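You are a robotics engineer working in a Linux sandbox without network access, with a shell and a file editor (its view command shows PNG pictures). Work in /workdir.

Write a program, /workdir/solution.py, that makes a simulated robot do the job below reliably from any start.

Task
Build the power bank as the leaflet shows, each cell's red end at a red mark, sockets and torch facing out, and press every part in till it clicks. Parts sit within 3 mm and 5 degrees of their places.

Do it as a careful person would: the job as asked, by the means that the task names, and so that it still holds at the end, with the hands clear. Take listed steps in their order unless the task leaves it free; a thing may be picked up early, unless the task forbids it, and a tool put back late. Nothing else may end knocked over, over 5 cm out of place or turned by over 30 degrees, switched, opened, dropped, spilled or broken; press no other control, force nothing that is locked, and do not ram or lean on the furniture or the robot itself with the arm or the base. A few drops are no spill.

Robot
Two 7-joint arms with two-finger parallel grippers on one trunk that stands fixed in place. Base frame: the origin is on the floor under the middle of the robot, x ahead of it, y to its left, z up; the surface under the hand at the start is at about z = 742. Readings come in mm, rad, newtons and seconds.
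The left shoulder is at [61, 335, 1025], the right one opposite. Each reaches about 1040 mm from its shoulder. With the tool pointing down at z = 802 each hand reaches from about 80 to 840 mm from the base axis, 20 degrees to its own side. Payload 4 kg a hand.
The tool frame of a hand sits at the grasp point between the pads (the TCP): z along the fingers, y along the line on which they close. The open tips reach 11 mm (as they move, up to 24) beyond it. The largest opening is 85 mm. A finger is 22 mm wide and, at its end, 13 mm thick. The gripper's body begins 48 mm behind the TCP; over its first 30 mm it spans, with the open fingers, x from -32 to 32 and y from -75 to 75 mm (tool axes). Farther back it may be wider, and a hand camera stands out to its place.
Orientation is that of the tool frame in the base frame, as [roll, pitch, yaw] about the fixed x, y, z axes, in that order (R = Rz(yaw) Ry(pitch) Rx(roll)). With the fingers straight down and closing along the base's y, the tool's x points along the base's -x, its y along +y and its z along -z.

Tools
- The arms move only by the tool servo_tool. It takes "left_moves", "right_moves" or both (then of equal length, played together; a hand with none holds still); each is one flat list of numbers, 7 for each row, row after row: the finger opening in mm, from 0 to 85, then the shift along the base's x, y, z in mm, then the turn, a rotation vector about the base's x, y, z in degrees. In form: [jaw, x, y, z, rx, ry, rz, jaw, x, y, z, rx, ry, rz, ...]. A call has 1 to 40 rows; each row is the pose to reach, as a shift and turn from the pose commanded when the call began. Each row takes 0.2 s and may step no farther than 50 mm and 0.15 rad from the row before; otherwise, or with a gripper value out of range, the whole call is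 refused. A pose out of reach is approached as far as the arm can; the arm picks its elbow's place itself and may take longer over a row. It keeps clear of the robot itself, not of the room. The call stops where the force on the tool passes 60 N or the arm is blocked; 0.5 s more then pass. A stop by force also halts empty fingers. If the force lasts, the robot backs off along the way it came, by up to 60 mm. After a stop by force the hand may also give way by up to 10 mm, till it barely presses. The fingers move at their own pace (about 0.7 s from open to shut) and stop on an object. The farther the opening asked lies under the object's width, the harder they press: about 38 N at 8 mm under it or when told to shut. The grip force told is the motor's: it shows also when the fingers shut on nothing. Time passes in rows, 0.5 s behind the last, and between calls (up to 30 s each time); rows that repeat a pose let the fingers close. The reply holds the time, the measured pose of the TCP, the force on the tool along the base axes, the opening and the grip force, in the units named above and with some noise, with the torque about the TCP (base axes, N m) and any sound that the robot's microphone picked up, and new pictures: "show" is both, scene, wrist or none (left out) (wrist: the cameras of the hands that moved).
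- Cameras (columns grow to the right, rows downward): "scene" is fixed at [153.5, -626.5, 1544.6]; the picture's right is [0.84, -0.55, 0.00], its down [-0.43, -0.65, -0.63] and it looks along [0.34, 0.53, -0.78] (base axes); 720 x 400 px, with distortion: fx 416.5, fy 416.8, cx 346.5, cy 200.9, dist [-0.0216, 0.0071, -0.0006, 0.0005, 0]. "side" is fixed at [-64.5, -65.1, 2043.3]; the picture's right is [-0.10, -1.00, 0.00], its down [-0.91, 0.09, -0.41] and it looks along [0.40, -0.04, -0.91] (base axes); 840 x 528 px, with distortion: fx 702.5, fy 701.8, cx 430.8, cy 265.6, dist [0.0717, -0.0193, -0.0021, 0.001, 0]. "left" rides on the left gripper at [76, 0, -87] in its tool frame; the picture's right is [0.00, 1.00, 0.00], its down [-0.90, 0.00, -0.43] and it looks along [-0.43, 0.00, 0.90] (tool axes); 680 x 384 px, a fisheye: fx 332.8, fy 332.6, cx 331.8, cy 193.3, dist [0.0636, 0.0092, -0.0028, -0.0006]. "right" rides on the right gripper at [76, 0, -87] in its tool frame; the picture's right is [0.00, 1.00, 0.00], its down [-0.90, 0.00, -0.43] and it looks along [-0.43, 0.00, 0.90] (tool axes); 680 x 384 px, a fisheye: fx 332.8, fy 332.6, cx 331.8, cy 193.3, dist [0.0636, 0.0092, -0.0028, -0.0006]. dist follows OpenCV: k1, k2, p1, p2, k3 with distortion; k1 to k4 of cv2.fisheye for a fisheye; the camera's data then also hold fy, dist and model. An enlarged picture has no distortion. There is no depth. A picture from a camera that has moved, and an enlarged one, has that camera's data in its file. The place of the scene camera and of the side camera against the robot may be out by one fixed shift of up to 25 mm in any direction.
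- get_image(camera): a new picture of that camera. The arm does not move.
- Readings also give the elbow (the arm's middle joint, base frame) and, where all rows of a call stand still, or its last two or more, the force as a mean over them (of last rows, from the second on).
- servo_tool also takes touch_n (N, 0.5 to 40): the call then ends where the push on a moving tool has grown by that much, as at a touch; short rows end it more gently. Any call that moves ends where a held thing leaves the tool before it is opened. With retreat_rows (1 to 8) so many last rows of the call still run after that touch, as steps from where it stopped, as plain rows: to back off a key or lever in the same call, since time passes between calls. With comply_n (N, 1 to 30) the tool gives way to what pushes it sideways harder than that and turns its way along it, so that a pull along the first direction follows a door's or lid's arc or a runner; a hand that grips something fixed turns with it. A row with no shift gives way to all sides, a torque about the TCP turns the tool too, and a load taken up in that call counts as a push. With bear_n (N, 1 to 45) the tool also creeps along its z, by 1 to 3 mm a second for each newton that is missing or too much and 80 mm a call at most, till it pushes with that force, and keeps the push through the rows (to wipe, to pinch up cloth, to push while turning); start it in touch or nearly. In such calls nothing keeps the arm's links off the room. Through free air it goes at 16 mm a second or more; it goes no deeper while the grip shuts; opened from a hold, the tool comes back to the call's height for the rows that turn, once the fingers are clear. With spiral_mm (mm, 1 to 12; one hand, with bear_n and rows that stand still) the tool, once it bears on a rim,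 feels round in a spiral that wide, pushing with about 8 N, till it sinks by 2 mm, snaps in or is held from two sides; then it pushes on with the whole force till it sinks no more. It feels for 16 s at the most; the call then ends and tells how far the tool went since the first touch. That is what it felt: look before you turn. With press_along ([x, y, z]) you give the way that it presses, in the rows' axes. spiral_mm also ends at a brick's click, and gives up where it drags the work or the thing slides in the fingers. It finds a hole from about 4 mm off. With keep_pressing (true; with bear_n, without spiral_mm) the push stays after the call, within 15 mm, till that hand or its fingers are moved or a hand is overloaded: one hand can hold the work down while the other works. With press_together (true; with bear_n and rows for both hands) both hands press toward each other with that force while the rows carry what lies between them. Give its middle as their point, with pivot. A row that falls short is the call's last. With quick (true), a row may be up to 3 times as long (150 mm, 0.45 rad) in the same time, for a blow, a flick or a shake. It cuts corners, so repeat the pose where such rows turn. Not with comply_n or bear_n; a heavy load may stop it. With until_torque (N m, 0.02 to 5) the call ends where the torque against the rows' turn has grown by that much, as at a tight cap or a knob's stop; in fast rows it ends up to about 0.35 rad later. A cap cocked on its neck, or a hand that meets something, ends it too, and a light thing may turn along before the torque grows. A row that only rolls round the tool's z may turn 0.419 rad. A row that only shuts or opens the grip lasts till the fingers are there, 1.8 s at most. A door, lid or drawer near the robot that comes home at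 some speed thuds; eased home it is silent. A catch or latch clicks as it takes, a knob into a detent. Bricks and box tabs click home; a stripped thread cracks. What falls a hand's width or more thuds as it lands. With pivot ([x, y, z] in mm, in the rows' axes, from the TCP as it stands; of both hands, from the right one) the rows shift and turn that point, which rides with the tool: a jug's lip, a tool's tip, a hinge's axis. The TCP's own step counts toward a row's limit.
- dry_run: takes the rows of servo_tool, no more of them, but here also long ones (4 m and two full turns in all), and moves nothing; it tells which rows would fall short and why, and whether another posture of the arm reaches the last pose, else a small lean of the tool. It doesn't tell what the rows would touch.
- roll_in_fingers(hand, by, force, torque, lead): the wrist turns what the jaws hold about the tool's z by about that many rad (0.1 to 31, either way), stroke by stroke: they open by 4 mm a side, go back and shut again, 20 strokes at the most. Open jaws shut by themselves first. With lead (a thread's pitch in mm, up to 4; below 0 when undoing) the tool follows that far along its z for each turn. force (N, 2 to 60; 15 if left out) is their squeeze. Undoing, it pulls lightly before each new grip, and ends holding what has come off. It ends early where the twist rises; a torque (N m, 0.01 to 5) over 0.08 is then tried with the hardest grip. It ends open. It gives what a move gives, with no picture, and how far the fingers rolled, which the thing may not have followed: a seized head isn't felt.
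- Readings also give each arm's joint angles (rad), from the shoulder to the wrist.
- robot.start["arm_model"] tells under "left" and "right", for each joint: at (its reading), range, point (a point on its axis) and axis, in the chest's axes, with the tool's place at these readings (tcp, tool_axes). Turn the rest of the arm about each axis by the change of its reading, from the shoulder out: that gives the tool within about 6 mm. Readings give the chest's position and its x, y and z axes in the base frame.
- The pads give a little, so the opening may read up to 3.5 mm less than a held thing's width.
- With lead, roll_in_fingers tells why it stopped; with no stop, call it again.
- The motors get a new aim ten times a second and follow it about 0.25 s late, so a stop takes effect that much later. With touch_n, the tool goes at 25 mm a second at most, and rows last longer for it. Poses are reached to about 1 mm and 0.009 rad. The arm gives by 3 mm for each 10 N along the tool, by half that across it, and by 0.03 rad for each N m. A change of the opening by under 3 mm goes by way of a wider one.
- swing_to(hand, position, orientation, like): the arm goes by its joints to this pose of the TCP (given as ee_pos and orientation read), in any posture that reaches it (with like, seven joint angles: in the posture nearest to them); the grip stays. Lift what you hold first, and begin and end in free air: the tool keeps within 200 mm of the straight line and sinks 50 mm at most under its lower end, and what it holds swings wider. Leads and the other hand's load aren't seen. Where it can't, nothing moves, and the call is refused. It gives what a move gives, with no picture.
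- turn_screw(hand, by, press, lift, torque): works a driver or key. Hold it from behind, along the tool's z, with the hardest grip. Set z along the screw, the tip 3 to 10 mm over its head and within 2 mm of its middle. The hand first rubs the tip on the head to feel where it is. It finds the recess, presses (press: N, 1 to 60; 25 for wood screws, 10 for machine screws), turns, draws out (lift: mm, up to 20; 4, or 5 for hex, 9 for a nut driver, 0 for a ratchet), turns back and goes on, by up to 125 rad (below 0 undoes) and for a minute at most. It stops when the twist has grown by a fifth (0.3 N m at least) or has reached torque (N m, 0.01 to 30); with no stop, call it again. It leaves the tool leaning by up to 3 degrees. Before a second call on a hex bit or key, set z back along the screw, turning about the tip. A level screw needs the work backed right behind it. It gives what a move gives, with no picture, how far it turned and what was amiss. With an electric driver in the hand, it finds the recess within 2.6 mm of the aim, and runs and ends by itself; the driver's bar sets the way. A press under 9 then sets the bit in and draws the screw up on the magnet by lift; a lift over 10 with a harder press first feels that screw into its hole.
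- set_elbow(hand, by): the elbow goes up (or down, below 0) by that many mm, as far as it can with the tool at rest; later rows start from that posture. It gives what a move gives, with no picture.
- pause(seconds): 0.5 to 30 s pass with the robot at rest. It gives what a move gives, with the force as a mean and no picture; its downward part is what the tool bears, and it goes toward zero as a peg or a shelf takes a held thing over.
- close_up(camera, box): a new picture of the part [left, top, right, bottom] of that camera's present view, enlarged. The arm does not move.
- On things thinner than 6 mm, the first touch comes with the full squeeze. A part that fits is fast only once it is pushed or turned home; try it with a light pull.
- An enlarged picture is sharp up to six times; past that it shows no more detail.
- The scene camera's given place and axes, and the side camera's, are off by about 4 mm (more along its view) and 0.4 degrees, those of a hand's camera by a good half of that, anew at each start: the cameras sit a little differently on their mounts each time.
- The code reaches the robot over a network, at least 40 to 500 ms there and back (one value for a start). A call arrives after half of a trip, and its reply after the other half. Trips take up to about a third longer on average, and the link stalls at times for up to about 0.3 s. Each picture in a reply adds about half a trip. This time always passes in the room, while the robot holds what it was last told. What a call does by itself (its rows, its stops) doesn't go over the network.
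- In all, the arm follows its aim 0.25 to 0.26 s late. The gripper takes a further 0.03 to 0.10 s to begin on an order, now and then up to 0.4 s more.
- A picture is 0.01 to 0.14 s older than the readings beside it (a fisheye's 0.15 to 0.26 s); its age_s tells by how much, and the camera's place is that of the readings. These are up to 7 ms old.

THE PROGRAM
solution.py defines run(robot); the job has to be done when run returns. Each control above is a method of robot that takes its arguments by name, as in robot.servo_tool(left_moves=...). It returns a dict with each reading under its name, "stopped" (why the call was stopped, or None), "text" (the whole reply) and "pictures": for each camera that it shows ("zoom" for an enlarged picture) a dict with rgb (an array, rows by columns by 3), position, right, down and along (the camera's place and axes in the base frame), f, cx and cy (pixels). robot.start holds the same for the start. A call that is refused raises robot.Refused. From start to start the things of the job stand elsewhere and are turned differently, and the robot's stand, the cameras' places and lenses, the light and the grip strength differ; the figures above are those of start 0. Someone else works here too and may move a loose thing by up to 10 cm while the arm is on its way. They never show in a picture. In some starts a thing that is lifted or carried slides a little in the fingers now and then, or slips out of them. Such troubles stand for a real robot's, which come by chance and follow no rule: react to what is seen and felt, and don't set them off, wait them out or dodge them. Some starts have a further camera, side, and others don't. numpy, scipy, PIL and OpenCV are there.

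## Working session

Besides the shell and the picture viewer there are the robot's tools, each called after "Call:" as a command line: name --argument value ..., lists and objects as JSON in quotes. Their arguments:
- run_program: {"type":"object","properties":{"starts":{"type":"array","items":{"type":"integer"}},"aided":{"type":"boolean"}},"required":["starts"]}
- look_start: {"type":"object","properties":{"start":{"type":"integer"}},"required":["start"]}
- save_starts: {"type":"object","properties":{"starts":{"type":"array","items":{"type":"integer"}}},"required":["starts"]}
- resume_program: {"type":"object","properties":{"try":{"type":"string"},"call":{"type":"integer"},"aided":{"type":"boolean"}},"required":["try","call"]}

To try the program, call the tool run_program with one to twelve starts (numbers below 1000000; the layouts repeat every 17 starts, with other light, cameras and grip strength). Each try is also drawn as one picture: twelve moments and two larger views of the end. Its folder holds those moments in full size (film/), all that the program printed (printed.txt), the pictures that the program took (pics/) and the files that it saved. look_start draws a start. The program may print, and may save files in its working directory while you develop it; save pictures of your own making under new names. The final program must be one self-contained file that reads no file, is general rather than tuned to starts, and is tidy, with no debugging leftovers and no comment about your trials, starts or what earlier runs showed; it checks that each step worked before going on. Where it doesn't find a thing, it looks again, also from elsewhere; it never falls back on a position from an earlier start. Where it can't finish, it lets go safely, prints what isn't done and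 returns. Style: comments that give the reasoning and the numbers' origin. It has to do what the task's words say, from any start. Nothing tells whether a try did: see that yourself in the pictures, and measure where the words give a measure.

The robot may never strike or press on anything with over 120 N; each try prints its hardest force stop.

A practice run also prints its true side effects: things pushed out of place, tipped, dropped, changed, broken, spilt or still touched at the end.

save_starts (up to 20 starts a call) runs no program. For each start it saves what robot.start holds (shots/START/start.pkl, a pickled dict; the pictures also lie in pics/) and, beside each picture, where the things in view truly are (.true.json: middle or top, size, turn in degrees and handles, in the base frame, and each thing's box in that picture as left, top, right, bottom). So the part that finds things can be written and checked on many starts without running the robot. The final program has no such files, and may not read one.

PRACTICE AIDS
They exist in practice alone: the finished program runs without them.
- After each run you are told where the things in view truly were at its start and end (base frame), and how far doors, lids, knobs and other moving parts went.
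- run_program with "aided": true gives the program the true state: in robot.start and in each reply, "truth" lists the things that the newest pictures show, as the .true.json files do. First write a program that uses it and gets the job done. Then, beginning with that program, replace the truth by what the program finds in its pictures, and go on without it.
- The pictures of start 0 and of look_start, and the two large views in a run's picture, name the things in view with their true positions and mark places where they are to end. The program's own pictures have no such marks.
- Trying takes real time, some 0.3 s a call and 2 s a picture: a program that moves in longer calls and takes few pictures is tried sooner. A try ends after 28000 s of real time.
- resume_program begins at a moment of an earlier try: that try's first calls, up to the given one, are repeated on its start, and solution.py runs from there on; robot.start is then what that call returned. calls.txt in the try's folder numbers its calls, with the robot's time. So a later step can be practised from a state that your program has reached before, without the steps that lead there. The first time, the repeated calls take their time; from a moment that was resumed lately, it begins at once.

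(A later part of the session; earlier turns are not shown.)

```bash
cd /workdir; cat src/10_geo.py src/20_shapes.py src/30_picture.py
```

```text
"""Builds the power bank in the order of its leaflet.

Each part is known by a small model of coloured boxes and cylinders. The hand
cameras find these models on the table and then measure them by their edges,
to a few tenths of a millimetre. One arm works at a time: it grips a part,
measures it in the fingers beside the power bank, sets it on its seat and
presses it in. The microphone keeps count of the clicks. Whatever goes wrong
raises Trouble, and the step is begun anew from a fresh look.
"""
import collections
import functools
import itertools

import cv2
import numpy as np
from scipy.spatial.transform import Rotation

# ---------------------------------------------------------------- poses
# Poses are 4 x 4 matrices; lengths are in mm and angles in degrees.


def pose(shift=(0, 0, 0), turn=(0, 0, 0)):
    """A shift with a turn that is given as a rotation vector."""
    T = np.eye(4)
    T[:3, :3] = Rotation.from_rotvec(np.array(turn, float), degrees=True).as_matrix()
    T[:3, 3] = shift
    return T


def flat(x, y, z, yaw=0):
    return pose((x, y, z), (0, 0, yaw))


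def turned(centre, turn):
    """A turn about a point."""
    return pose(centre, turn) @ pose(np.negative(centre))


def raised(T, height):
    return pose((0, 0, height)) @ T


def apply(T, points):
    return np.asarray(points, float) @ T[:3, :3].T + T[:3, 3]


def turn_of(T):
    return Rotation.from_matrix(T[:3, :3]).as_rotvec(degrees=True)


def yaw_of(T):
    return np.degrees(np.arctan2(T[1, 0], T[0, 0]))


def tilt_of(T):
    return np.degrees(np.arccos(min(T[2, 2], 1)))


def wrap(angle):
    return (angle + 180) % 360 - 180


def unit(v):
    return v / (np.linalg.norm(v, axis=-1, keepdims=True) + 1e-12)


def cheapest(options):
    """Of (cost, option) pairs, the option that costs least."""
    return min(options, key=lambda pair: pair[0])[1]


def best(results):
    """Of (pose, match) pairs, the one that matches best."""
    return max(results, key=lambda pair: pair[1])


inverse = np.linalg.inv
norm = np.linalg.norm
DOWN = pose(turn=(0, 180, 0))  # the tool with its fingers straight down


# ---------------------------------------------------------------- shapes
# A shape is a list of solids. Its frame has the origin in the middle of its
# underside and x toward the torch end of the finished power bank. The sizes
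# were measured on close-ups of the parts.


def box(colour, x, y, z, rod=None):
    """One solid; a lone number n means -n..n. With rod = 0 or 2, it is the
    cylinder along that axis which fills the box."""
    low, high = np.array([(-v, v) if np.isscalar(v) else v for v in (x, y, z)], float).T
    return [(colour, low, high, rod)]


def decal(colour, x, y, z, layer=1):
    """A print on a level face; a higher layer lies on a lower one."""
    return box(colour, x, y, (z, z + 0.02 * layer))


def mirrored(solids, axis):
    flip = np.where(np.arange(3) == axis, -1, 1)
    return solids + [(c, np.minimum(lo * flip, hi * flip), np.maximum(lo * flip, hi * flip), rod)
                     for c, lo, hi, rod in solids]


MARKS = -12.6, 58.5  # x of the red marks in a cell tray


def cell_tray(colour, floor):
    """Four bays, each with a white cross on a red mark at its +x end."""
    half = box(colour, 74, (22, 25.5), (0, floor + 9.7))
    for x in MARKS:
        half += decal('mark', (x - 9.1, x + 9.1), (3, 19.2), floor)
        half += decal('white', (x - 4.5, x + 4.6), (9.7, 12.5), floor, 2)
        half += decal('white', (x - 1.3, x + 1.45), (6.15, 16.05), floor, 2)
        half += decal('any', (x - 51.5, x - 42), (9.5, 12.5), floor)
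    walls = (box(colour, (70.5, 74), 25.5, (0, floor + 9.5))
             + box(colour, (68, 70.6), 22, (floor, floor + 15))
             + box('any', (67.4, 68), 17, (floor + 2, floor + 13.5)))
    return (box(colour, 74, 25.5, (0, floor)) + mirrored(half, 1) + mirrored(walls, 0)
            + box(colour, 2.2, 21, (floor, floor + 15)) + box('any', 2.7, 17, (floor + 2, floor + 13.5))
            + box(colour, 68, 1.3, (floor, floor + 5)))


SHAPES = {
    'bottom shell': cell_tray('blue', 2),
    'grey deck': cell_tray('grey', 12),
    'cell': (box('green', (-31.8, 20.45), 9.15, (0, 18.3), rod=0)
             + box('red', (20.45, 31.8), 9.15, (0, 18.3), rod=0)
             + box('none', (-31.85, -31.8), 6.9, (2.25, 16.05), rod=0)),  # a cap that mirrors the room
    'white deck': (box('white', 73.5, 25.4, (0, 14))
                   + decal('green', 36.7, 16.8, 14)
                   + decal('dark', (-23.5, -8), 7.8, 14, 2) + decal('dark', (5.9, 29.6), 6.8, 14, 2)
                   + decal('dark', (-67.1, -50.3), 14.3, 14) + decal('yellow', (52.2, 67.1), 11.3, 14)
                   + mirrored(mirrored(box('white', (64, 71), (19.5, 22.8), (14, 18)), 0), 1)),
    'board': (box('green', 38, 18, (0, 1.9))
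              + box('dark', (-23.8, -8.2), 7.7, (1.9, 11)) + box('dark', (6.1, 29.9), 6.9, (1.9, 5))
              + box('dark', (-35.2, -29.1), (4, 13.1), (1.9, 2.8))
              + box('dark', (-35.2, -28.1), (-12, -4.9), (1.9, 2.8))),
    'socket block': (box('black', 8.9, 14.9, (0, 11))
                     + mirrored(decal('metal', (-8.9, 1.1), (1, 13.8), 11), 1)
                     + box('any', (-9.1, -8.9), 14, (1.5, 10.9))),
    'torch': (box('yellow', 7.95, 11.9, (0, 12)) + decal('plain', (5.1, 7.2), 11.1, 12)
              + box('any', (7.95, 8.8), 10.5, (1, 11))),
    'display': (box('metal', 15.9, 10.4, (0, 10)) + decal('dark', 15, (-5.6, 9.5), 10)
                + decal('cyan', 15, (-9.5, -5.6), 10) + decal('any', 9.3, (-4.4, 8.2), 10, 2)),
    'top shell': (mirrored(box('blue', 73.9, (23, 25.5), (0, 16)) + box('blue', 73.9, (11.5, 25.5), (14, 16)), 1)
                  + box('blue', (-73.9, 1), 25.5, (14, 16)) + box('blue', (35, 73.9), 25.5, (14, 16))
                  + box('metal', (-33.2, -26.8), 3.2, (16, 20), rod=2)),
    'button': box('orange', 7.25, 7.25, (0, 8), rod=2),
}


def bounds(solids):
    return np.min([s[1] for s in solids], 0), np.max([s[2] for s in solids], 0)


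def corners(solids):
    return np.array(list(itertools.product(*zip(*bounds(solids)))))


def cast(bodies, eye, points):
    """Follows the rays from the eye through the points. A body is (solids,
    pose). Gives how far each ray gets and the colour that it meets."""
    rays = unit(points - eye)
    depth = np.full(len(rays), np.inf)
    colours = np.full(len(rays), 'none', dtype='U8')
    for solids, T in bodies:
        start, way = apply(inverse(T), eye), rays @ T[:3, :3] + 1e-9
        for colour, low, high, rod in solids:
            a, b = (low - start) / way, (high - start) / way
            near, far = np.minimum(a, b).max(1), np.maximum(a, b).min(1)
            if rod is not None:
                across = [i for i in range(3) if i != rod]
                o, d = (start - (low + high) / 2)[across], way[:, across]
                dd, od = (d * d).sum(1), d @ o
                gap = od ** 2 - dd * (o @ o - (high[1] - low[1]) ** 2 / 4)
                root = np.sqrt(np.maximum(gap, 0))
                near = np.maximum(near, (-od - root) / dd)
                far = np.where(gap > 0, np.minimum(far, (-od + root) / dd), -1)
            hit = (near <= far) & (near > 0) & (near < depth)
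            depth[hit], colours[hit] = near[hit], colour
    return depth, colours


def outline(solids, eye, pitch):
    """Points on every edge and silhouette line of the solids, seen from the
    eye (in their own frame), with the direction of the line at each."""
    points, ways = [], []

    def line(a, b):
        count = int(norm(b - a) / pitch + 0.5)
        t = (np.arange(count)[:, None] + 0.5) / max(count, 1)
        points.append(a + (b - a) * t)
        ways.append(np.tile(unit(b - a), (count, 1)))

    for _, low, high, rod in solids:
        if rod is None:
            ends = np.array(list(itertools.product(*zip(low, high))))
            for i, bit in itertools.product(range(8), (1, 2, 4)):
                if not i & bit and (i & 1 or high[2] - low[2] > 0.1):  # a decal has one outline
                    line(ends[i], ends[i | bit])
            continue
        middle, radius, axis = (low + high) / 2, (high[1] - low[1]) / 2, np.eye(3)[rod]
        half = axis * (high - low) / 2
        to_eye = (eye - middle) * (1 - axis)
        u, v = unit(to_eye), np.cross(axis, unit(to_eye))
        t = np.arange(0, 2 * np.pi, pitch / radius)[:, None]
        graze = np.arccos(min(radius / norm(to_eye), 1))
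        for side in (-1, 1):
            points.append(middle + side * half + radius * (u * np.cos(t) + v * np.sin(t)))
            ways.append(v * np.cos(t) - u * np.sin(t))
            rim = middle + radius * (u * np.cos(graze) + side * v * np.sin(graze))
            line(rim - half, rim + half)
    return np.vstack(points), np.vstack(ways)


def top_view(solids, pitch, rim=0):
    """A grid of points on a shape as seen from above, and their colours."""
    low, high = bounds(solids)
    x, y = np.meshgrid(*(np.arange(low[i] - rim + 0.1, high[i] + rim, pitch) for i in (0, 1)))
    far = 1e5
    depth, colours = cast([(solids, np.eye(4))], np.array([0, 0, far]), np.c_[x.flat, y.flat, np.zeros(x.size)])
    z = np.where(np.isfinite(depth), far - depth, high[2] / 2)
    return np.dstack([x, y, z.reshape(x.shape)]), colours.reshape(x.shape)


def fingertip(opening):
    """How far the tips reach beyond the TCP; measured by touching the table."""
    return np.interp(opening, (18, 30, 40, 51, 65, 75, 85), (24.1, 23.7, 22.4, 20.8, 17.6, 14.6, 10.9))


def gripper(opening):
    """Pads, finger links and body in the tool frame, a little oversize."""
    y, z = opening / 2, fingertip(opening)
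    return mirrored(box('hand', 11.5, (y, y + 8), (z - 38, z))
                    + box('hand', 14.5, (y + 1, y + 19), (z - 45, z - 14))
                    + box('hand', 20, (y, y + 27), (-60, z - 34))
                    + box('hand', 20, (0.6 * y, y + 38), (-70, -38))
                    + box('hand', 24, (0, 45), (-150, -52)), 1)


# ---------------------------------------------------------------- pictures
# Typical colours, under an exposure that gives the mat its listed colour. The
# later tones of a colour are those of side faces, which mirror the red mat.
PALETTE = {'mat': [(172, 76, 56)],
           'red': [(205, 55, 50), (205, 35, 25)],
           'orange': [(236, 113, 47), (255, 155, 68), (135, 52, 18)],
           'yellow': [(225, 180, 25), (165, 112, 25)],
           'green': [(80, 144, 88), (40, 110, 60)],
           'blue': [(56, 76, 132), (44, 31, 45)],
           'cyan': [(72, 162, 205)],
           'plain': [(120, 120, 118), (62, 44, 38)]}


def tint(rgb):
    """Two numbers for hue and saturation that do not depend on brightness."""
    r, g, b = np.moveaxis(np.asarray(rgb, np.float32), -1, 0)
    return np.stack([r - g, g - b], -1) / (r + g + b + 20)[..., None]


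class Picture:
    """A picture with its camera's place and the bodies that may hide things in it."""

    def __init__(self, data, place, hidden_by, gain):
        self.data, self.place, self.hidden_by = data, place, hidden_by
        self.rgb = cv2.GaussianBlur(data['rgb'].astype(np.float32), (0, 0), 0.8)
        some = self.rgb[::4, ::4]
        mat = some[norm(tint(some) - tint(PALETTE['mat'][0]), axis=-1) < 0.08]
        self.gain = sum(PALETTE['mat'][0]) / np.median(mat.sum(1)) if len(mat) > 1000 else gain

    def maps(self):
        """A 0..1 map for each colour."""
        tints = tint(self.rgb)
        maps = {name: sum((1 + ((tints - tint(tone)) ** 2).sum(-1) / 0.06 ** 2) ** -4 for tone in tones)
                for name, tones in PALETTE.items()}
        total = sum(maps.values()) + 1e-12
        maps = {name: near / total for name, near in maps.items()}
        # Colourless surfaces differ by brightness alone. Shadows blur the
        # limits, so the ranges overlap.
        level, plain = self.rgb.mean(-1) * float(self.gain) + 1, maps['plain']
        above = {limit: 1 / (1 + (limit / level) ** 8) for limit in (35, 80, 115, 125, 165)}
        return dict(maps, white=plain * above[115], metal=plain * above[80], black=plain * (1 - above[80]),
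                    dark=plain * (1 - above[125]), grey=plain * above[35] * (1 - above[165]),
                    mark=maps['red'] + maps['mat'], none=0.4 * maps['mat'])

    @property
    def eye(self):
        return self.place[:3, 3]

    def project(self, points):
        x, y, z = np.moveaxis(apply(inverse(self.place), points), -1, 0)
        d = self.data
        if d.get('model') == 'fisheye':
            off = np.hypot(x, y) + 1e-9
            angle = np.arctan2(off, z)
            scale = angle * np.polyval([*d['dist'][::-1], 1], angle ** 2) / off
        else:
            scale = 1 / np.maximum(z, 1e-6)
        return np.stack([d['cx'] + d['f'] * x * scale, d['cy'] + d.get('fy', d['f']) * y * scale], -1)

    def clear(self):
        """A map that is 0 where the hand or its load hides the view."""
        mask = np.ones(self.rgb.shape[:2], np.float32)
        steps = np.array(list(itertools.product((0, 0.5, 1), repeat=3)))
        for solids, T in self.hidden_by:
            for _, low, high, _ in solids:
                points = apply(T, low + steps * (high - low))
                ahead = apply(inverse(self.place), points)[:, 2] > 10
                if ahead.sum() > 2:
                    hull = cv2.convexHull(np.clip(self.project(points[ahead]), -1e4, 1e4).astype(np.int32))
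                    cv2.fillConvexPoly(mask, hull, 0)
        return mask

    def inside(self, pixels):
        return ((pixels > 1) & (pixels < np.array(self.rgb.shape[1::-1]) - 2)).all(-1)

    def read(self, layer, pixels):
        """Values of a colour map, or of an image, at a 2-D array of pixels."""
        image = self.maps[layer] if isinstance(layer, str) else layer
        return cv2.remap(image, pixels.astype(np.float32), None, cv2.INTER_LINEAR,
                         borderMode=cv2.BORDER_REPLICATE)

    def scene(self, solids, T, around):
        return [(solids, T), *around, *(body for body in self.hidden_by if body[0] is not solids)]

    def unhidden(self, scene, points):
        free = cast(scene, self.eye, points)[0] > norm(points - self.eye, axis=1) - 0.1
        return free & self.inside(self.project(points))

    def shows(self, solids, T, around=()):
        """Whether most of a shape at that pose would be in view."""
        points, colours = top_view(solids, 4)
        points = apply(T, points[colours != 'none'])
        return self.unhidden([*self.hidden_by, *around], points).mean() > 0.7

    def likeness(self, solids, T, around=()):
        """0..1: how well the colours on top of a shape agree with the picture.
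        Small patches count nearly as much as large ones: they tell the ends apart."""
        points, colours = top_view(solids, 1.5 if bounds(solids)[1][0] > 40 else 0.5)
        shares, weights = [0.03], [1e-6]
        for colour in set(colours.flat) - {'none', 'any'}:
            patch = points[cv2.erode((colours == colour).astype(np.uint8), np.ones((3, 3)), borderValue=0) > 0]
            some = apply(T, np.random.default_rng(0).permutation(patch)[:80])
            some = some[self.unhidden(self.scene(solids, T, around), some)]
            if len(some) >= 10:
                shares.append(0.03 + 0.97 * self.read(str(colour), self.project(some)[None]).mean())
                weights.append(len(patch) ** 0.25)
        return float(np.exp(np.average(np.log(shares), weights=weights)))

    def agreement(self, bodies, points):
        """0..1: how well the bodies explain the colours that are seen toward the points."""
        colours, pixels = cast(bodies, self.eye, points)[1], self.project(points)
        return sum(self.read(str(colour), pixels[None, colours == colour]).sum()
                   for colour in set(colours) - {'any'}) / len(points)

    def visible(self, solids, T, around=()):
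        """Points on those colour edges of a shape that this camera can see,
        the direction across each edge and the colours on its two sides."""
        points, ways = outline(solids, apply(inverse(T), self.eye), 2.5 if bounds(solids)[1][0] > 40 else 1.2)
        points = apply(T, points)
        across = unit(np.cross(ways @ T[:3, :3].T, points - self.eye))
        scene = self.scene(solids, T, around)
        keep = self.unhidden(scene, points)
        points, across = points[keep], across[keep]
        before, left, right, after = (cast(scene, self.eye, points + s * across)[1]
                                      for s in (-0.4, -0.03, 0.03, 0.4))
        keep = (before != after) & (before == left) & (after == right)
        keep &= ~np.isin(before, ('hand', 'any')) & ~np.isin(after, ('hand', 'any'))
        return points[keep], across[keep], before[keep], after[keep]

    def edges(self, solids, T, reach, around=()):
        """Looks for a shape's colour edges up to reach mm from where they
        should be. Gives the edge points, the direction across each edge, how
        far that way the picture has it, and how clear it is (0: not found)."""
        points, across, before, after = self.visible(solids, T, around)
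        if not len(points):
            return points, across, np.zeros(0), np.zeros(0)

        # The colour maps tell which step along the profile is the edge ...
        step = max(0.8 * np.median(norm(points - self.eye, axis=1)) / self.data['f'], 0.15)
        window, count = max(int(0.7 / step), 2), int(reach / step) + 1
        offsets = np.arange(-count - window - 2, count + window + 3) * step
        pixels = self.project(points[:, None] + offsets[:, None] * across[:, None])
        mid = np.arange(window + 2, len(offsets) - window - 2)

        def both_sides(profile):
            return (sum(profile[:, mid + way * k] for k in range(1, window + 1)) / window for way in (-1, 1))

        jump, own = np.zeros((2, len(points), len(mid)))
        for colour in set(before) | set(after):
            behind, ahead = both_sides(self.read(str(colour), pixels))
            jump += ((after == colour).astype(float) - (before == colour))[:, None] * (ahead - behind)
            if colour != 'none':
                own += (before == colour)[:, None] * behind + (after == colour)[:, None] * ahead
        # The background may have the part's own colour; then any contrast counts, though less.
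        rgb = self.read(self.rgb, pixels)
        behind, ahead = both_sides(rgb)
        contrast = np.minimum(norm(ahead - behind, axis=-1) / (norm(ahead + behind, axis=-1) + 40) / 0.12, 1)
        outer = ((before == 'none') | (after == 'none'))[:, None]
        jump = np.where(outer, np.maximum(jump / 1.1, 0.5 * own * contrast), jump / 1.5)
        peak = np.argmax(jump * (1 - 0.3 * (offsets[mid] / reach) ** 2), 1)
        rows = np.arange(len(points))
        clear = np.clip((jump[rows, peak] - 0.25) / 0.35, 0, 1) * self.inside(pixels).all(1)

        # ... and the picture's own gradient where exactly it lies.
        near = mid[peak][:, None] + np.arange(-window - 1, window + 2)
        colours = rgb[rows[:, None], near]
        change = unit(colours[:, -2] - colours[:, 1])
        slope = np.maximum(((colours[:, 2:] - colours[:, :-2]) * change[:, None]).sum(-1), 0) ** 3 + 1e-9
        found = (slope * offsets[near[:, 1:-1]]).sum(1) / slope.sum(1)
        return points, across, found, clear


def lever(points, across, T):
    """How far each edge moves for 1 mm and 1 degree along and about T's axes."""
    R = T[:3, :3]
    return np.hstack([across @ R, np.radians(np.cross(points - T[:3, 3], across) @ R)])


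def solve(levers, found, clear, off_prior, spread, reach):
    """The step that best explains the edges and stays near the prior. Stray
    edges lose weight; a true one is trusted to about half a millimetre, as
    neighbours share their errors."""
    step = np.zeros(levers.shape[1])
    for width in np.geomspace(reach, max(reach / 6, 0.2), 8):
        weight = clear / (1 + ((found - levers @ step) / width) ** 2) ** 2 / 0.5 ** 2
        normal = levers.T @ (levers * weight[:, None]) + np.diag(1 / spread ** 2)
        step = np.linalg.solve(normal, levers.T @ (weight * found) - off_prior / spread ** 2)
    return step


def fit_edges(solids, guess, pictures, spread, reaches=(7, 4, 2, 1.2), around=()):
    """Moves a shape till its edges match the pictures. spread: how far it may
    be from the guess along and about its own axes; around: bodies that may
    hide it. Gives its pose and how well the edges match, 0..1."""
    T, spread = guess, np.array(spread, float)
    for reach in reaches:
        seen = [picture.edges(solids, T, reach, around) for picture in pictures]
        points, across, found, clear = map(np.concatenate, zip(*seen))
        if len(points) < 12:
            return T, 0.0
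        levers, off = lever(points, across, T), inverse(guess) @ T
        step = solve(levers, found, clear, np.r_[off[:3, 3], turn_of(off)], spread, reach)
        T = T @ pose(step[:3], step[3:])
    # Long edges would still match after a shift along them, so those that fix
    # the one and the other level direction count equally.
    good = (clear > 0.3) & (abs(found - levers @ step) < 0.6)
    weights = levers[:, np.argsort(abs(T[2, :3]))[:2]] ** 2
    return T, float(np.sqrt(np.prod(good @ weights / (weights.sum(0) + 1e-9))))


def fit(solids, guess, pictures, spread, reaches=(7, 4, 2, 1.2), around=()):
    """The same, with a match in which the colours count too."""
    T, match = fit_edges(solids, guess, pictures, spread, reaches, around)
    return T, match * pictures[0].likeness(solids, T, around)


NEAR = 5, 2.5, 1.2  # the reaches for a guess that is good already
```

```bash
cd /workdir; cat src/60_table.py src/70_grasps.py
```

```text
# ---------------------------------------------------------------- the table
# The leaflet's steps: each part with its seat in the bottom shell's frame.
BAYS = [(x, y) for x in (-35.5, 35.5) for y in (-11, 11)]
STEPS = ([('cell', (x, y, 2.7)) for x, y in BAYS] + [('grey deck', (0, 0, 12))]
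         + [('cell', (x, y, 24.8)) for x, y in BAYS]
         + [('white deck', (0, 0, 34)), ('board', (0, 0, 48)), ('socket block', (-59, 0, 48)),
            ('torch', (60, 0, 48)), ('display', (18, 0, 53)), ('top shell', (0, 0, 48)),
            ('button', (-30, 0, 64))])
DECKS = ('grey deck', 'white deck', 'top shell')
FITTINGS = ('board', 'socket block', 'torch', 'display')
# Large parts come first in a search: the white deck bears pictures of small ones.
KINDS = sorted(dict(STEPS), key=lambda kind: -np.prod(bounds(SHAPES[kind])[1][:2]))
LEVEL = 742.0  # about the mat's top, as the task states it
STACK = np.array([74, 26])  # half the power bank's length and width
CROSS_WALL = 17  # height of the wall across the bottom shell's middle
CLUTTER = 28  # height of the highest loose part, the grey deck
MATCH = 0.42  # a part in its place matches by about 0.9, one that is 10 mm off by under 0.4


class Thing:
    """A loose part."""

    def __init__(self, kind, T):
        self.kind, self.pose = kind, T
        self.tried = []  # the grasps that did not work on it
        self.hole_up = False

    @property
    def on_edge(self):
        return self.kind == 'button' and tilt_of(self.pose) > 45

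    @property
    def body(self):
        return SHAPES[self.kind], self.pose

    @property
    def surface(self):
        return apply(self.pose, surface_of(self.kind))

    def near(self, other):
        """Whether it may be in the way of fingers at the other."""
        return norm(self.surface[::7, None] - other.surface[::7], axis=-1).min() < 25


@functools.cache
def surface_of(kind):
    points, colours = top_view(SHAPES[kind], 1.5)
    return points[colours != 'none']


def upright(kind, T, up=(0, 0, 1), ahead=(1, 0, 0)):
    """Of the poses in which a round part looks the same, the one with its z
    nearest to up (a cell) or its x nearest to ahead (the button)."""
    if kind == 'cell':
        y, z = np.dot(up, T[:3, 1:3])
        return T @ turned((0, 0, bounds(SHAPES[kind])[1][2] / 2), (np.degrees(np.arctan2(-y, z)), 0, 0))
    if kind == 'button':
        x, y = np.dot(ahead, T[:3, :2])
        return T @ flat(0, 0, 0, np.degrees(np.arctan2(y, x)))
    return T


def shows_hole(picture, T):
    """Whether the button lies hole up; its middle is then about half as bright as its rim."""
    rings = [[apply(T @ flat(0, 0, 8, turn), (radius, 0, 0)) for turn in range(0, 360, 20)] for radius in (1.5, 5.8)]
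    middle, rim = picture.read(picture.rgb, picture.project(rings)).mean((1, 2))
    return middle < 0.75 * rim


def freedom(kind, askew):
    """How far a lying part may be from a guess: flat on the table (a cell also
    on the tray's ribs), or askew on other things."""
    if askew:
        return 8, 8, 8, 0.01 if kind == 'cell' else 10, 10, 12
    return (6, 6, 4, 0.01, 5, 10) if kind == 'cell' else (6, 6, 1.2, 0.7, 0.7, 10)


class Table:
    """What is known of the table: its height, the mat, the loose parts and the
    power bank as far as it is built."""

    def __init__(self):
        self.level = LEVEL
        self.x, self.y = np.meshgrid(np.arange(150, 800, 4.0), np.arange(-600, 600, 4.0))
        self.mat = np.zeros(self.x.shape, bool)
        self.back = self.left = 800.0  # x of the mat's far edge, y of its left one
        self.loose = []
        self.built, self.todo = [], list(STEPS)
        self.stack, self.base = SHAPES['bottom shell'], None  # the power bank's shape and pose

    def of_kind(self, kind):
        return [thing for thing in self.loose if thing.kind == kind]

    def missing(self, kind):
        return sum(k == kind for k, _ in self.todo) > len(self.of_kind(kind))

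    def add_to_stack(self, kind, seat):
        """Notes that a part is in. Under a deck only the outer walls still show."""
        part = [(colour, low + seat, high + seat, rod) for colour, low, high, rod in SHAPES[kind]]
        self.stack = part + [(colour, low, high, rod) for colour, low, high, rod in self.stack
                             if kind not in DECKS or max(high[1], -low[1]) > 25 or high[2] > seat[2] + 12]
        self.todo.remove((kind, seat))
        self.built.append((kind, seat))

    def on_top(self, kind):
        """The loose parts of that kind that lie on the power bank."""
        return [thing for thing in self.of_kind(kind) if self.beside(thing.surface).min() == 0]

    def sits(self, thing, seat):
        """Whether a loose part lies on that seat, the right way round."""
        off = inverse(self.base @ pose(seat)) @ thing.pose
        return norm(off[:3, 3] * (1, 1, 0.5)) < 3.5 and abs(yaw_of(off)) < 5

    # ------------------------------------------------------------ room

    @property
    def height(self):
        return bounds(self.stack)[1][2]

    def beside(self, points):
        """How far the points are from the power bank, seen from above."""
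        return norm(np.maximum(abs(apply(inverse(self.base), points)[..., :2]) - STACK, 0), axis=-1)

    def obstacles(self, but=None):
        """Points on the tops of all things but one, and on the power bank's walls."""
        points, colours = top_view(self.stack, 3)
        tops = points[colours != 'none']
        walls = tops[(abs(tops[:, :2]) > STACK - 4).any(1)]
        return np.vstack([apply(self.base, np.vstack([tops, *(walls * (1, 1, k / 6) for k in range(1, 6))]))]
                         + [thing.surface for thing in self.loose if thing is not but])

    @property
    def apron(self):
        """How far from the power bank the way up to its top begins."""
        return 11 + 0.4 * max(0, self.height - CLUTTER)

    def skyline(self, points):
        """The height above which those points are clear of everything."""
        if self.base is None:
            return self.level + CLUTTER
        return self.level + np.interp(self.beside(points), (10, self.apron), (max(self.height, CLUTTER), CLUTTER))

    def intrusion(self, T):
        """By how many mm the hand may reach into the leaflet, which stands
        just behind the mat and leans back by 30 degrees."""
        hand = apply(T, [(x, side * y, z) for side in (-1, 1) for x, y, z in
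                         ((102, 25, -80), (32, 75, -48), (-32, 75, -48), (12, 40, 20), (-12, 40, 20))])
        return max(0, (hand[:, 0] - self.back - 0.55 * (hand[:, 2] - self.level)).max())

    def taken(self):
        """A map of where the known things are."""
        taken = self.beside(np.dstack([self.x, self.y, 0 * self.x])) == 0
        taken[self.index(self.obstacles())] = True
        return taken

    def index(self, points):
        """Where the points are on the maps."""
        return tuple(np.clip(np.rint((points[..., i] - grid[0, 0]) / 4).astype(int), 0, grid.shape[1 - i] - 1)
                     for i, grid in ((1, self.y), (0, self.x)))

    def risk(self, kind):
        """A map of how bad it is to lose that part there: 0 over the flat mat, 1 over
        an edge, where it would tumble or roll off, and more by the table's front edge."""
        # The mat's map has holes where parts were; of these, only the ribbed tray of the cells stays.
        free = cv2.morphologyEx(self.mat.astype(np.uint8), cv2.MORPH_CLOSE, np.ones((17, 17))) & ~self.taken()
        room = 4 * cv2.distanceTransform(free.astype(np.uint8), cv2.DIST_L2, 3)
        brink = np.maximum(0, self.x[self.mat].min() + 80 - self.x) / 50
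        return np.exp(-(room / (bounds(SHAPES[kind])[1][0] + 10)) ** 2) + brink ** 2

    def detours(self, kind, start, goal):
        """(cost, point) of the best places to pass on the way from start to goal.
        A millimetre over other things costs as much as eight over the free mat."""
        risk, shares = self.risk(kind), np.linspace(0, 1, 40)[:, None, None]
        points = np.dstack([self.x, self.y])[::5, ::5].reshape(-1, 2)
        cost = sum(norm(points - end, axis=1) * (1 + 7 * risk[self.index(end + shares * (points - end))].mean(0))
                   for end in (start, goal))
        return [(cost[i], points[i]) for i in np.argsort(cost)[:60]]

    def crowding(self, kind, yaw):
        """A map of how little room on the free mat that part would have, with the fingers beside it."""
        taken = ~self.mat | self.taken() | (self.beside(np.dstack([self.x, self.y, 0 * self.x])) < 20)
        u, v = np.meshgrid(*[np.arange(-112, 113, 4)] * 2)
        outside = abs(apply(flat(0, 0, 0, -yaw), np.dstack([u, v, 0 * u]))) - bounds(SHAPES[kind])[1]
        outside = outside[..., :2].max(-1)
        return cv2.filter2D(taken.astype(np.float32), -1, (outside < 24) + 5.0 * (outside < 6))

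    def free_spots(self, kind, T):
        """(cost, pose) of places where a part can be laid down: for each turn, the best
        in each 60 mm square of the table. The nearer to that pose, the cheaper."""
        spots, squares = [], (self.x // 60 * 100 + self.y // 60).ravel()
        for turn in range(-60, 61, 30):
            yaw = yaw_of(T) + turn
            cost = np.hypot(self.x - T[0, 3], self.y - T[1, 3]) + abs(turn) / 2 + 10 * self.crowding(kind, yaw)
            order = np.argsort(cost, axis=None)
            firsts = order[np.sort(np.unique(squares[order], return_index=True)[1])]
            spots += [(cost.flat[i], flat(self.x.flat[i], self.y.flat[i], self.level, yaw)) for i in firsts[:50]]
        return spots

    # ------------------------------------------------------------ seeing

    def bodies(self, near, but=None):
        """The known things within 150 mm of a pose."""
        known = [(self.stack, self.base)] + [thing.body for thing in self.loose if thing is not but]
        return [(solids, T) for solids, T in known if norm((T - near)[:2, 3]) < 150]

    def may_lean(self, kind, T, but):
        """Whether a part at that pose touches something that could tilt it."""
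        if kind in ('cell', 'button'):  # the ribs of the cells' tray are on no map; the button can stand
            return True
        points = apply(T, surface_of(kind))[::7, None, :2]
        return norm(points - self.obstacles(but)[::3, :2], axis=-1).min() < 5

    def fit_part(self, kind, guesses, picture, askew, but=None, fitter=fit):
        """Fits a lying part to a picture, first as it is guessed and, if that
        is poor and it may be askew, from tilted guesses. Gives pose and match."""
        solids = SHAPES[kind]
        T, match = best(fitter(solids, guess, [picture], freedom(kind, False)) for guess in guesses)
        # A tilt also explains away one unclear edge, so it needs a reason.
        if askew and (match < MATCH or match < 0.75 and self.may_lean(kind, T, but)):
            tilts = [(0, 0, 0), (0, 18, 0), (0, -18, 0)] + [(18, 0, 0), (-18, 0, 0)] * (kind != 'cell')
            tilts += [(90, 0, 0), (0, 90, 0), (64, 64, 0), (64, -64, 0)] * (kind == 'button')
            other = best(fitter(solids, guess @ turned(surface_of(kind).mean(0), tilt), [picture], freedom(kind, True),
                                around=self.bodies(guess, but)) for guess in guesses for tilt in tilts)
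            if other[1] > match + 0.1:
                T, match = other
        return self.resting(kind, T, picture.eye), match

    def resting(self, kind, T, eye):
        """The pose moved along the line of sight, if need be, out of the
        table, whose bare top is 2 mm under the mat's."""
        T = upright(kind, T)
        sight = eye - T[:3, 3]
        return pose(sight / sight[2] * max(0, self.level - 2.5 - T[2, 3])) @ T

    def measure(self, thing, picture, earlier=None):
        """Fits a thing's pose to a picture; an earlier one from elsewhere gives
        its height. A thing that is not there any more is forgotten."""
        fitter = fit_edges if earlier else fit  # from close by, its top mirrors the hand
        T, match = self.fit_part(thing.kind, [thing.pose], picture, askew=True, but=thing, fitter=fitter)
        if match < MATCH:
            self.loose.remove(thing)
            raise Trouble(f'the {thing.kind} is not where it was')
        if earlier:
            askew = T[2, 3] > self.level + 3 or tilt_of(T) > 4
            T = fit(SHAPES[thing.kind], T, [picture, earlier], freedom(thing.kind, askew), NEAR,
                    around=self.bodies(T, but=thing) if askew else ())[0]
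        elif thing.kind == 'button':
            thing.hole_up = shows_hole(picture, T)
        thing.pose = self.resting(thing.kind, T, picture.eye)

    def measure_stack(self, arm, guesses, spread, least=MATCH):
        """Fits the power bank's pose to a close-up. False if it is near none of the guesses."""
        picture = arm.look(np.vstack([apply(guess, corners(self.stack)) for guess in guesses]), margin=12)
        T, match = best(fit(self.stack, guess, [picture], spread) for guess in guesses)
        if match > least:
            self.base = flat(*T[:2, 3], self.level, yaw_of(T))
        return match > least

    def track_stack(self, arm):
        return self.measure_stack(arm, [self.base], (6, 6, 0.3, 0.05, 0.05, 5))

    def survey(self, arm):
        """The hand camera's whole view, and the area of the table that it shows well."""
        picture = arm.look()
        mat = (seen_from_above(picture, 'mat', self.x, self.y, self.level)[0] > 0.5).astype(np.uint8)
        self.mat |= cv2.morphologyEx(mat, cv2.MORPH_OPEN, np.ones((9, 9))) > 0  # not the leaflet's red prints
        if self.mat.any():
            self.back, self.left = self.x[self.mat].max(), self.y[self.mat].max()
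        x, y, half = picture.eye - (0, 0, self.level)
        return picture, (max(x - half, 170), max(y - half, -560), min(x + half, self.back + 70), min(y + half, 560))

    def spot_stack(self, arm, depth=1):
        """Looks for the power bank in all that the hand camera sees. depth: how unsure the
        level is. The match must be good, as the top shell has the same outline and colour."""
        picture, area = self.survey(arm)
        return any(self.measure_stack(arm, lookalikes(self.stack, guess), (6, 6, depth, 0.1, 0.1, 10), least=0.62)
                   for _, guess in candidates(self.stack, picture, self.level, area, least=0.3)[:3]
                   if picture.shows(self.stack, guess))

    def novelty(self, picture, kind, T):
        """0..1: how much better a part there explains the picture than the known things alone."""
        others = [thing.pose for thing in self.of_kind(kind)]
        others += [self.base @ pose(seat) for other, seat in self.built if other == kind]
        if any(norm((other - T)[:3, 3]) < 9 for other in others):
            return 0
        known, points = self.bodies(T), apply(T, surface_of(kind))
        return picture.agreement([(SHAPES[kind], T)] + known, points) - picture.agreement(known, points)

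    def add_parts(self, arm, kind, picture, area, askew):
        """Adds missing parts of a kind from a survey picture; each is tested on a close-up."""
        solids, misses = SHAPES[kind], 0
        heights = np.arange(0, max(self.height, CLUTTER), 10) if askew else [0]
        guesses = [(score * max(self.novelty(picture, kind, T), 0) ** 0.5, T) for height in heights
                   for score, T in candidates(solids, picture, self.level + height, area, 0.25 if askew else 0.5)
                   if picture.shows(solids, T)]
        for score, guess in sorted(guesses, key=lambda guess: -guess[0]):
            if not self.missing(kind) or misses == 2 + 2 * askew:
                break
            if self.novelty(picture, kind, guess) > 0.15:
                alike = lookalikes(solids, guess)
                close = arm.look(np.vstack([apply(T, corners(solids)) for T in alike]), margin=14)
                T, match = self.fit_part(kind, alike, close, askew)
                if match > MATCH and self.novelty(close, kind, T) > 0.15:
                    self.loose.append(Thing(kind, T))
                else:
                    misses += 1

    def scan(self, arm, fallen=None):
        """Brings the list of loose parts up to date with what the hand camera
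        sees. A part of the fallen kind is also looked for on top of other things."""
        picture, area = self.survey(arm)
        for thing in list(self.loose):
            if ((area[:2] < thing.pose[:2, 3]).all() and (thing.pose[:2, 3] < area[2:]).all()
                    and picture.shows(*thing.body, around=[(self.stack, self.base)])
                    and picture.likeness(*thing.body) < 0.25):
                self.loose.remove(thing)
        for kind in KINDS:
            if self.missing(kind):
                self.add_parts(arm, kind, picture, area, askew=kind == fallen)


# ---------------------------------------------------------------- handling
# at:     x of the spot where it is gripped and pressed; the board's is its coil.
# half:   half the size of what is gripped, along x and y.
# tips:   how high the fingertips come on its side. They pass a cell's equator
#         and stay above the white deck's 3 mm brackets.
# top:    height of the spot on which shut fingers press it home.
# turn:   0 if the fingers close along the part's y, 90 if along its x.
# forces: tried one after the other till it clicks, in N. They rise slowly for
#         the parts at the ends, where about 11 N lever the decks out again.
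Handling = collections.namedtuple('Handling', 'at half tips top turn forces')
HANDLING = {
    'cell': Handling(0, (32.5, 9.15), 5, 18.3, 0, (9, 15, 19, 24)),
    'grey deck': Handling(0, (74, 25.5), 8, 27, 0, (9, 15, 22)),
    'white deck': Handling(0, (73.5, 25.4), 4, 14, 0, (9, 15, 22)),
    'board': Handling(-16, (7.8, 7.8), 3.5, 11, 0, (7, 11, 16)),
    'socket block': Handling(0, (8.9, 14.9), 4.5, 11, 90, (4, 5, 6.5, 9)),
    'torch': Handling(0, (8, 11.9), 4.5, 12, 90, (4, 5, 6.5, 9)),
    'display': Handling(0, (15.9, 10.4), 3, 10, 0, (4, 7, 11)),
    'top shell': Handling(-10, (74, 25.5), 5, 16, 0, (9, 15, 22)),
    'button': Handling(0, (7.25, 7.25), 2.5, 8, 0, (11, 16, 22)),
}

REGRIP = 15  # the effort of putting a part down and gripping it anew, in mm of an arm's strain

# How a part is gripped. turn: of the closing line, from the part's y. shift: along
# the pads. gap: to each open finger. lean: about the closing line. roll: about a
# cell's axis. skew: a turn of the open hand, which the part follows as it closes.
# interim: it only gets the part to a better spot; it is put down and gripped anew.
Grasp = collections.namedtuple('Grasp', 'effort turn shift gap lean roll skew interim')


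@functools.cache
def grasps_of(kind):
    """All ways to grip a part, the plainest first."""
    how, grasps = HANDLING[kind], []
    for turn in range(0, 360, 30 if kind == 'button' else 180 if kind in DECKS else 90):
        length = how.half[1 if turn % 180 else 0]
        shifts = np.linspace(-1, 1, 7 if length > 30 else 5) * min(0.75 * length, 36)
        rolls = (0, -8, 8, -15, 15) if kind == 'cell' and not turn % 180 else (0,)
        skews = (0, -15, 15, -30, 30) if kind in FITTINGS else (0,)
        for shift, gap, lean, roll, skew in itertools.product(
                shifts, (6, 3), (0, -5, 5, -10, 10, -16, 16, -25, 25, -35, 35), rolls, skews):
            interim = (turn % 180 != how.turn and kind != 'button') or abs(lean) > 16 or abs(shift) > 0.5 * length
            effort = (6 * abs(shift) / length + 0.4 * (6 - gap) + 0.3 * np.hypot(lean, roll)
                      + 0.6 * abs(skew) + REGRIP * interim)
            grasps.append(Grasp(effort, turn, shift, gap, lean, roll, skew, interim))
    return sorted(grasps)


def width_of(kind, turn):
    """The part's extent along a closing line."""
    across = abs(np.sin(np.radians(turn))), abs(np.cos(np.radians(turn)))
    return 2 * (HANDLING[kind].half[0] if kind == 'button' else np.dot(across, HANDLING[kind].half))


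def opening_for(kind, grasp):
    return min(width_of(kind, grasp.turn + grasp.skew) + 2 * grasp.gap, 85)


def holding(kind, grasp):
    """The tool's pose in the part's frame."""
    how = HANDLING[kind]
    tips = how.tips + 9 * abs(np.sin(np.radians(grasp.lean)))  # a leaning pad dips a corner
    hold = flat(how.at, 0, tips, grasp.turn + grasp.skew) @ DOWN @ pose((grasp.shift, 0, 0), (0, grasp.lean, 0))
    return turned((0, 0, how.top / 2), (grasp.roll, 0, 0)) @ backed(hold, fingertip(width_of(kind, grasp.turn)))


# A button that has fallen hole up is turned over in two goes: onto its edge and on
# to its other face. Each time it is gripped at one lean of the hand and set down at
# another, well past the 61 and 29 degrees at which it topples. height: of the
# fingertips on its side. shift: along the pads, so that their corner clears the table.
Tipping = collections.namedtuple('Tipping', 'leans height shift')
FROM_FACE, FROM_EDGE = Tipping((-35, 40), 4, -5), Tipping((-15, 35), 5, 0)


def tipping(spot, how):
    """The tool's poses in which a button on that spot is gripped and set down."""
    hold = pose((how.shift, 0, -fingertip(width_of('button', 0))))
    return [raised(spot, how.height) @ DOWN @ pose(turn=(0, lean, 0)) @ hold for lean in how.leans]


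def overlap(tool, opening, points):
    """How deep the points reach into the room that the hand needs on its way
    in, with 2 mm to spare: for pads, four links, body and camera."""
    x, y, z = apply(inverse(tool), points).T
    tip, jaw = fingertip(opening - 8), opening / 2
    return 2 + max(np.minimum(np.minimum(long - abs(x - middle), wide - abs(y)), end - z).max(initial=-2)
                   for middle, long, wide, end in ((0, 11, jaw + 13, tip), (0, 15, jaw + 19, tip - 14),
                                                   (0, 20, jaw + 27, tip - 34), (0, 20, jaw + 40, tip - 42),
                                                   (0, 20, 70, -36), (0, 32, 75, -48), (67, 35, 25, -72)))
```

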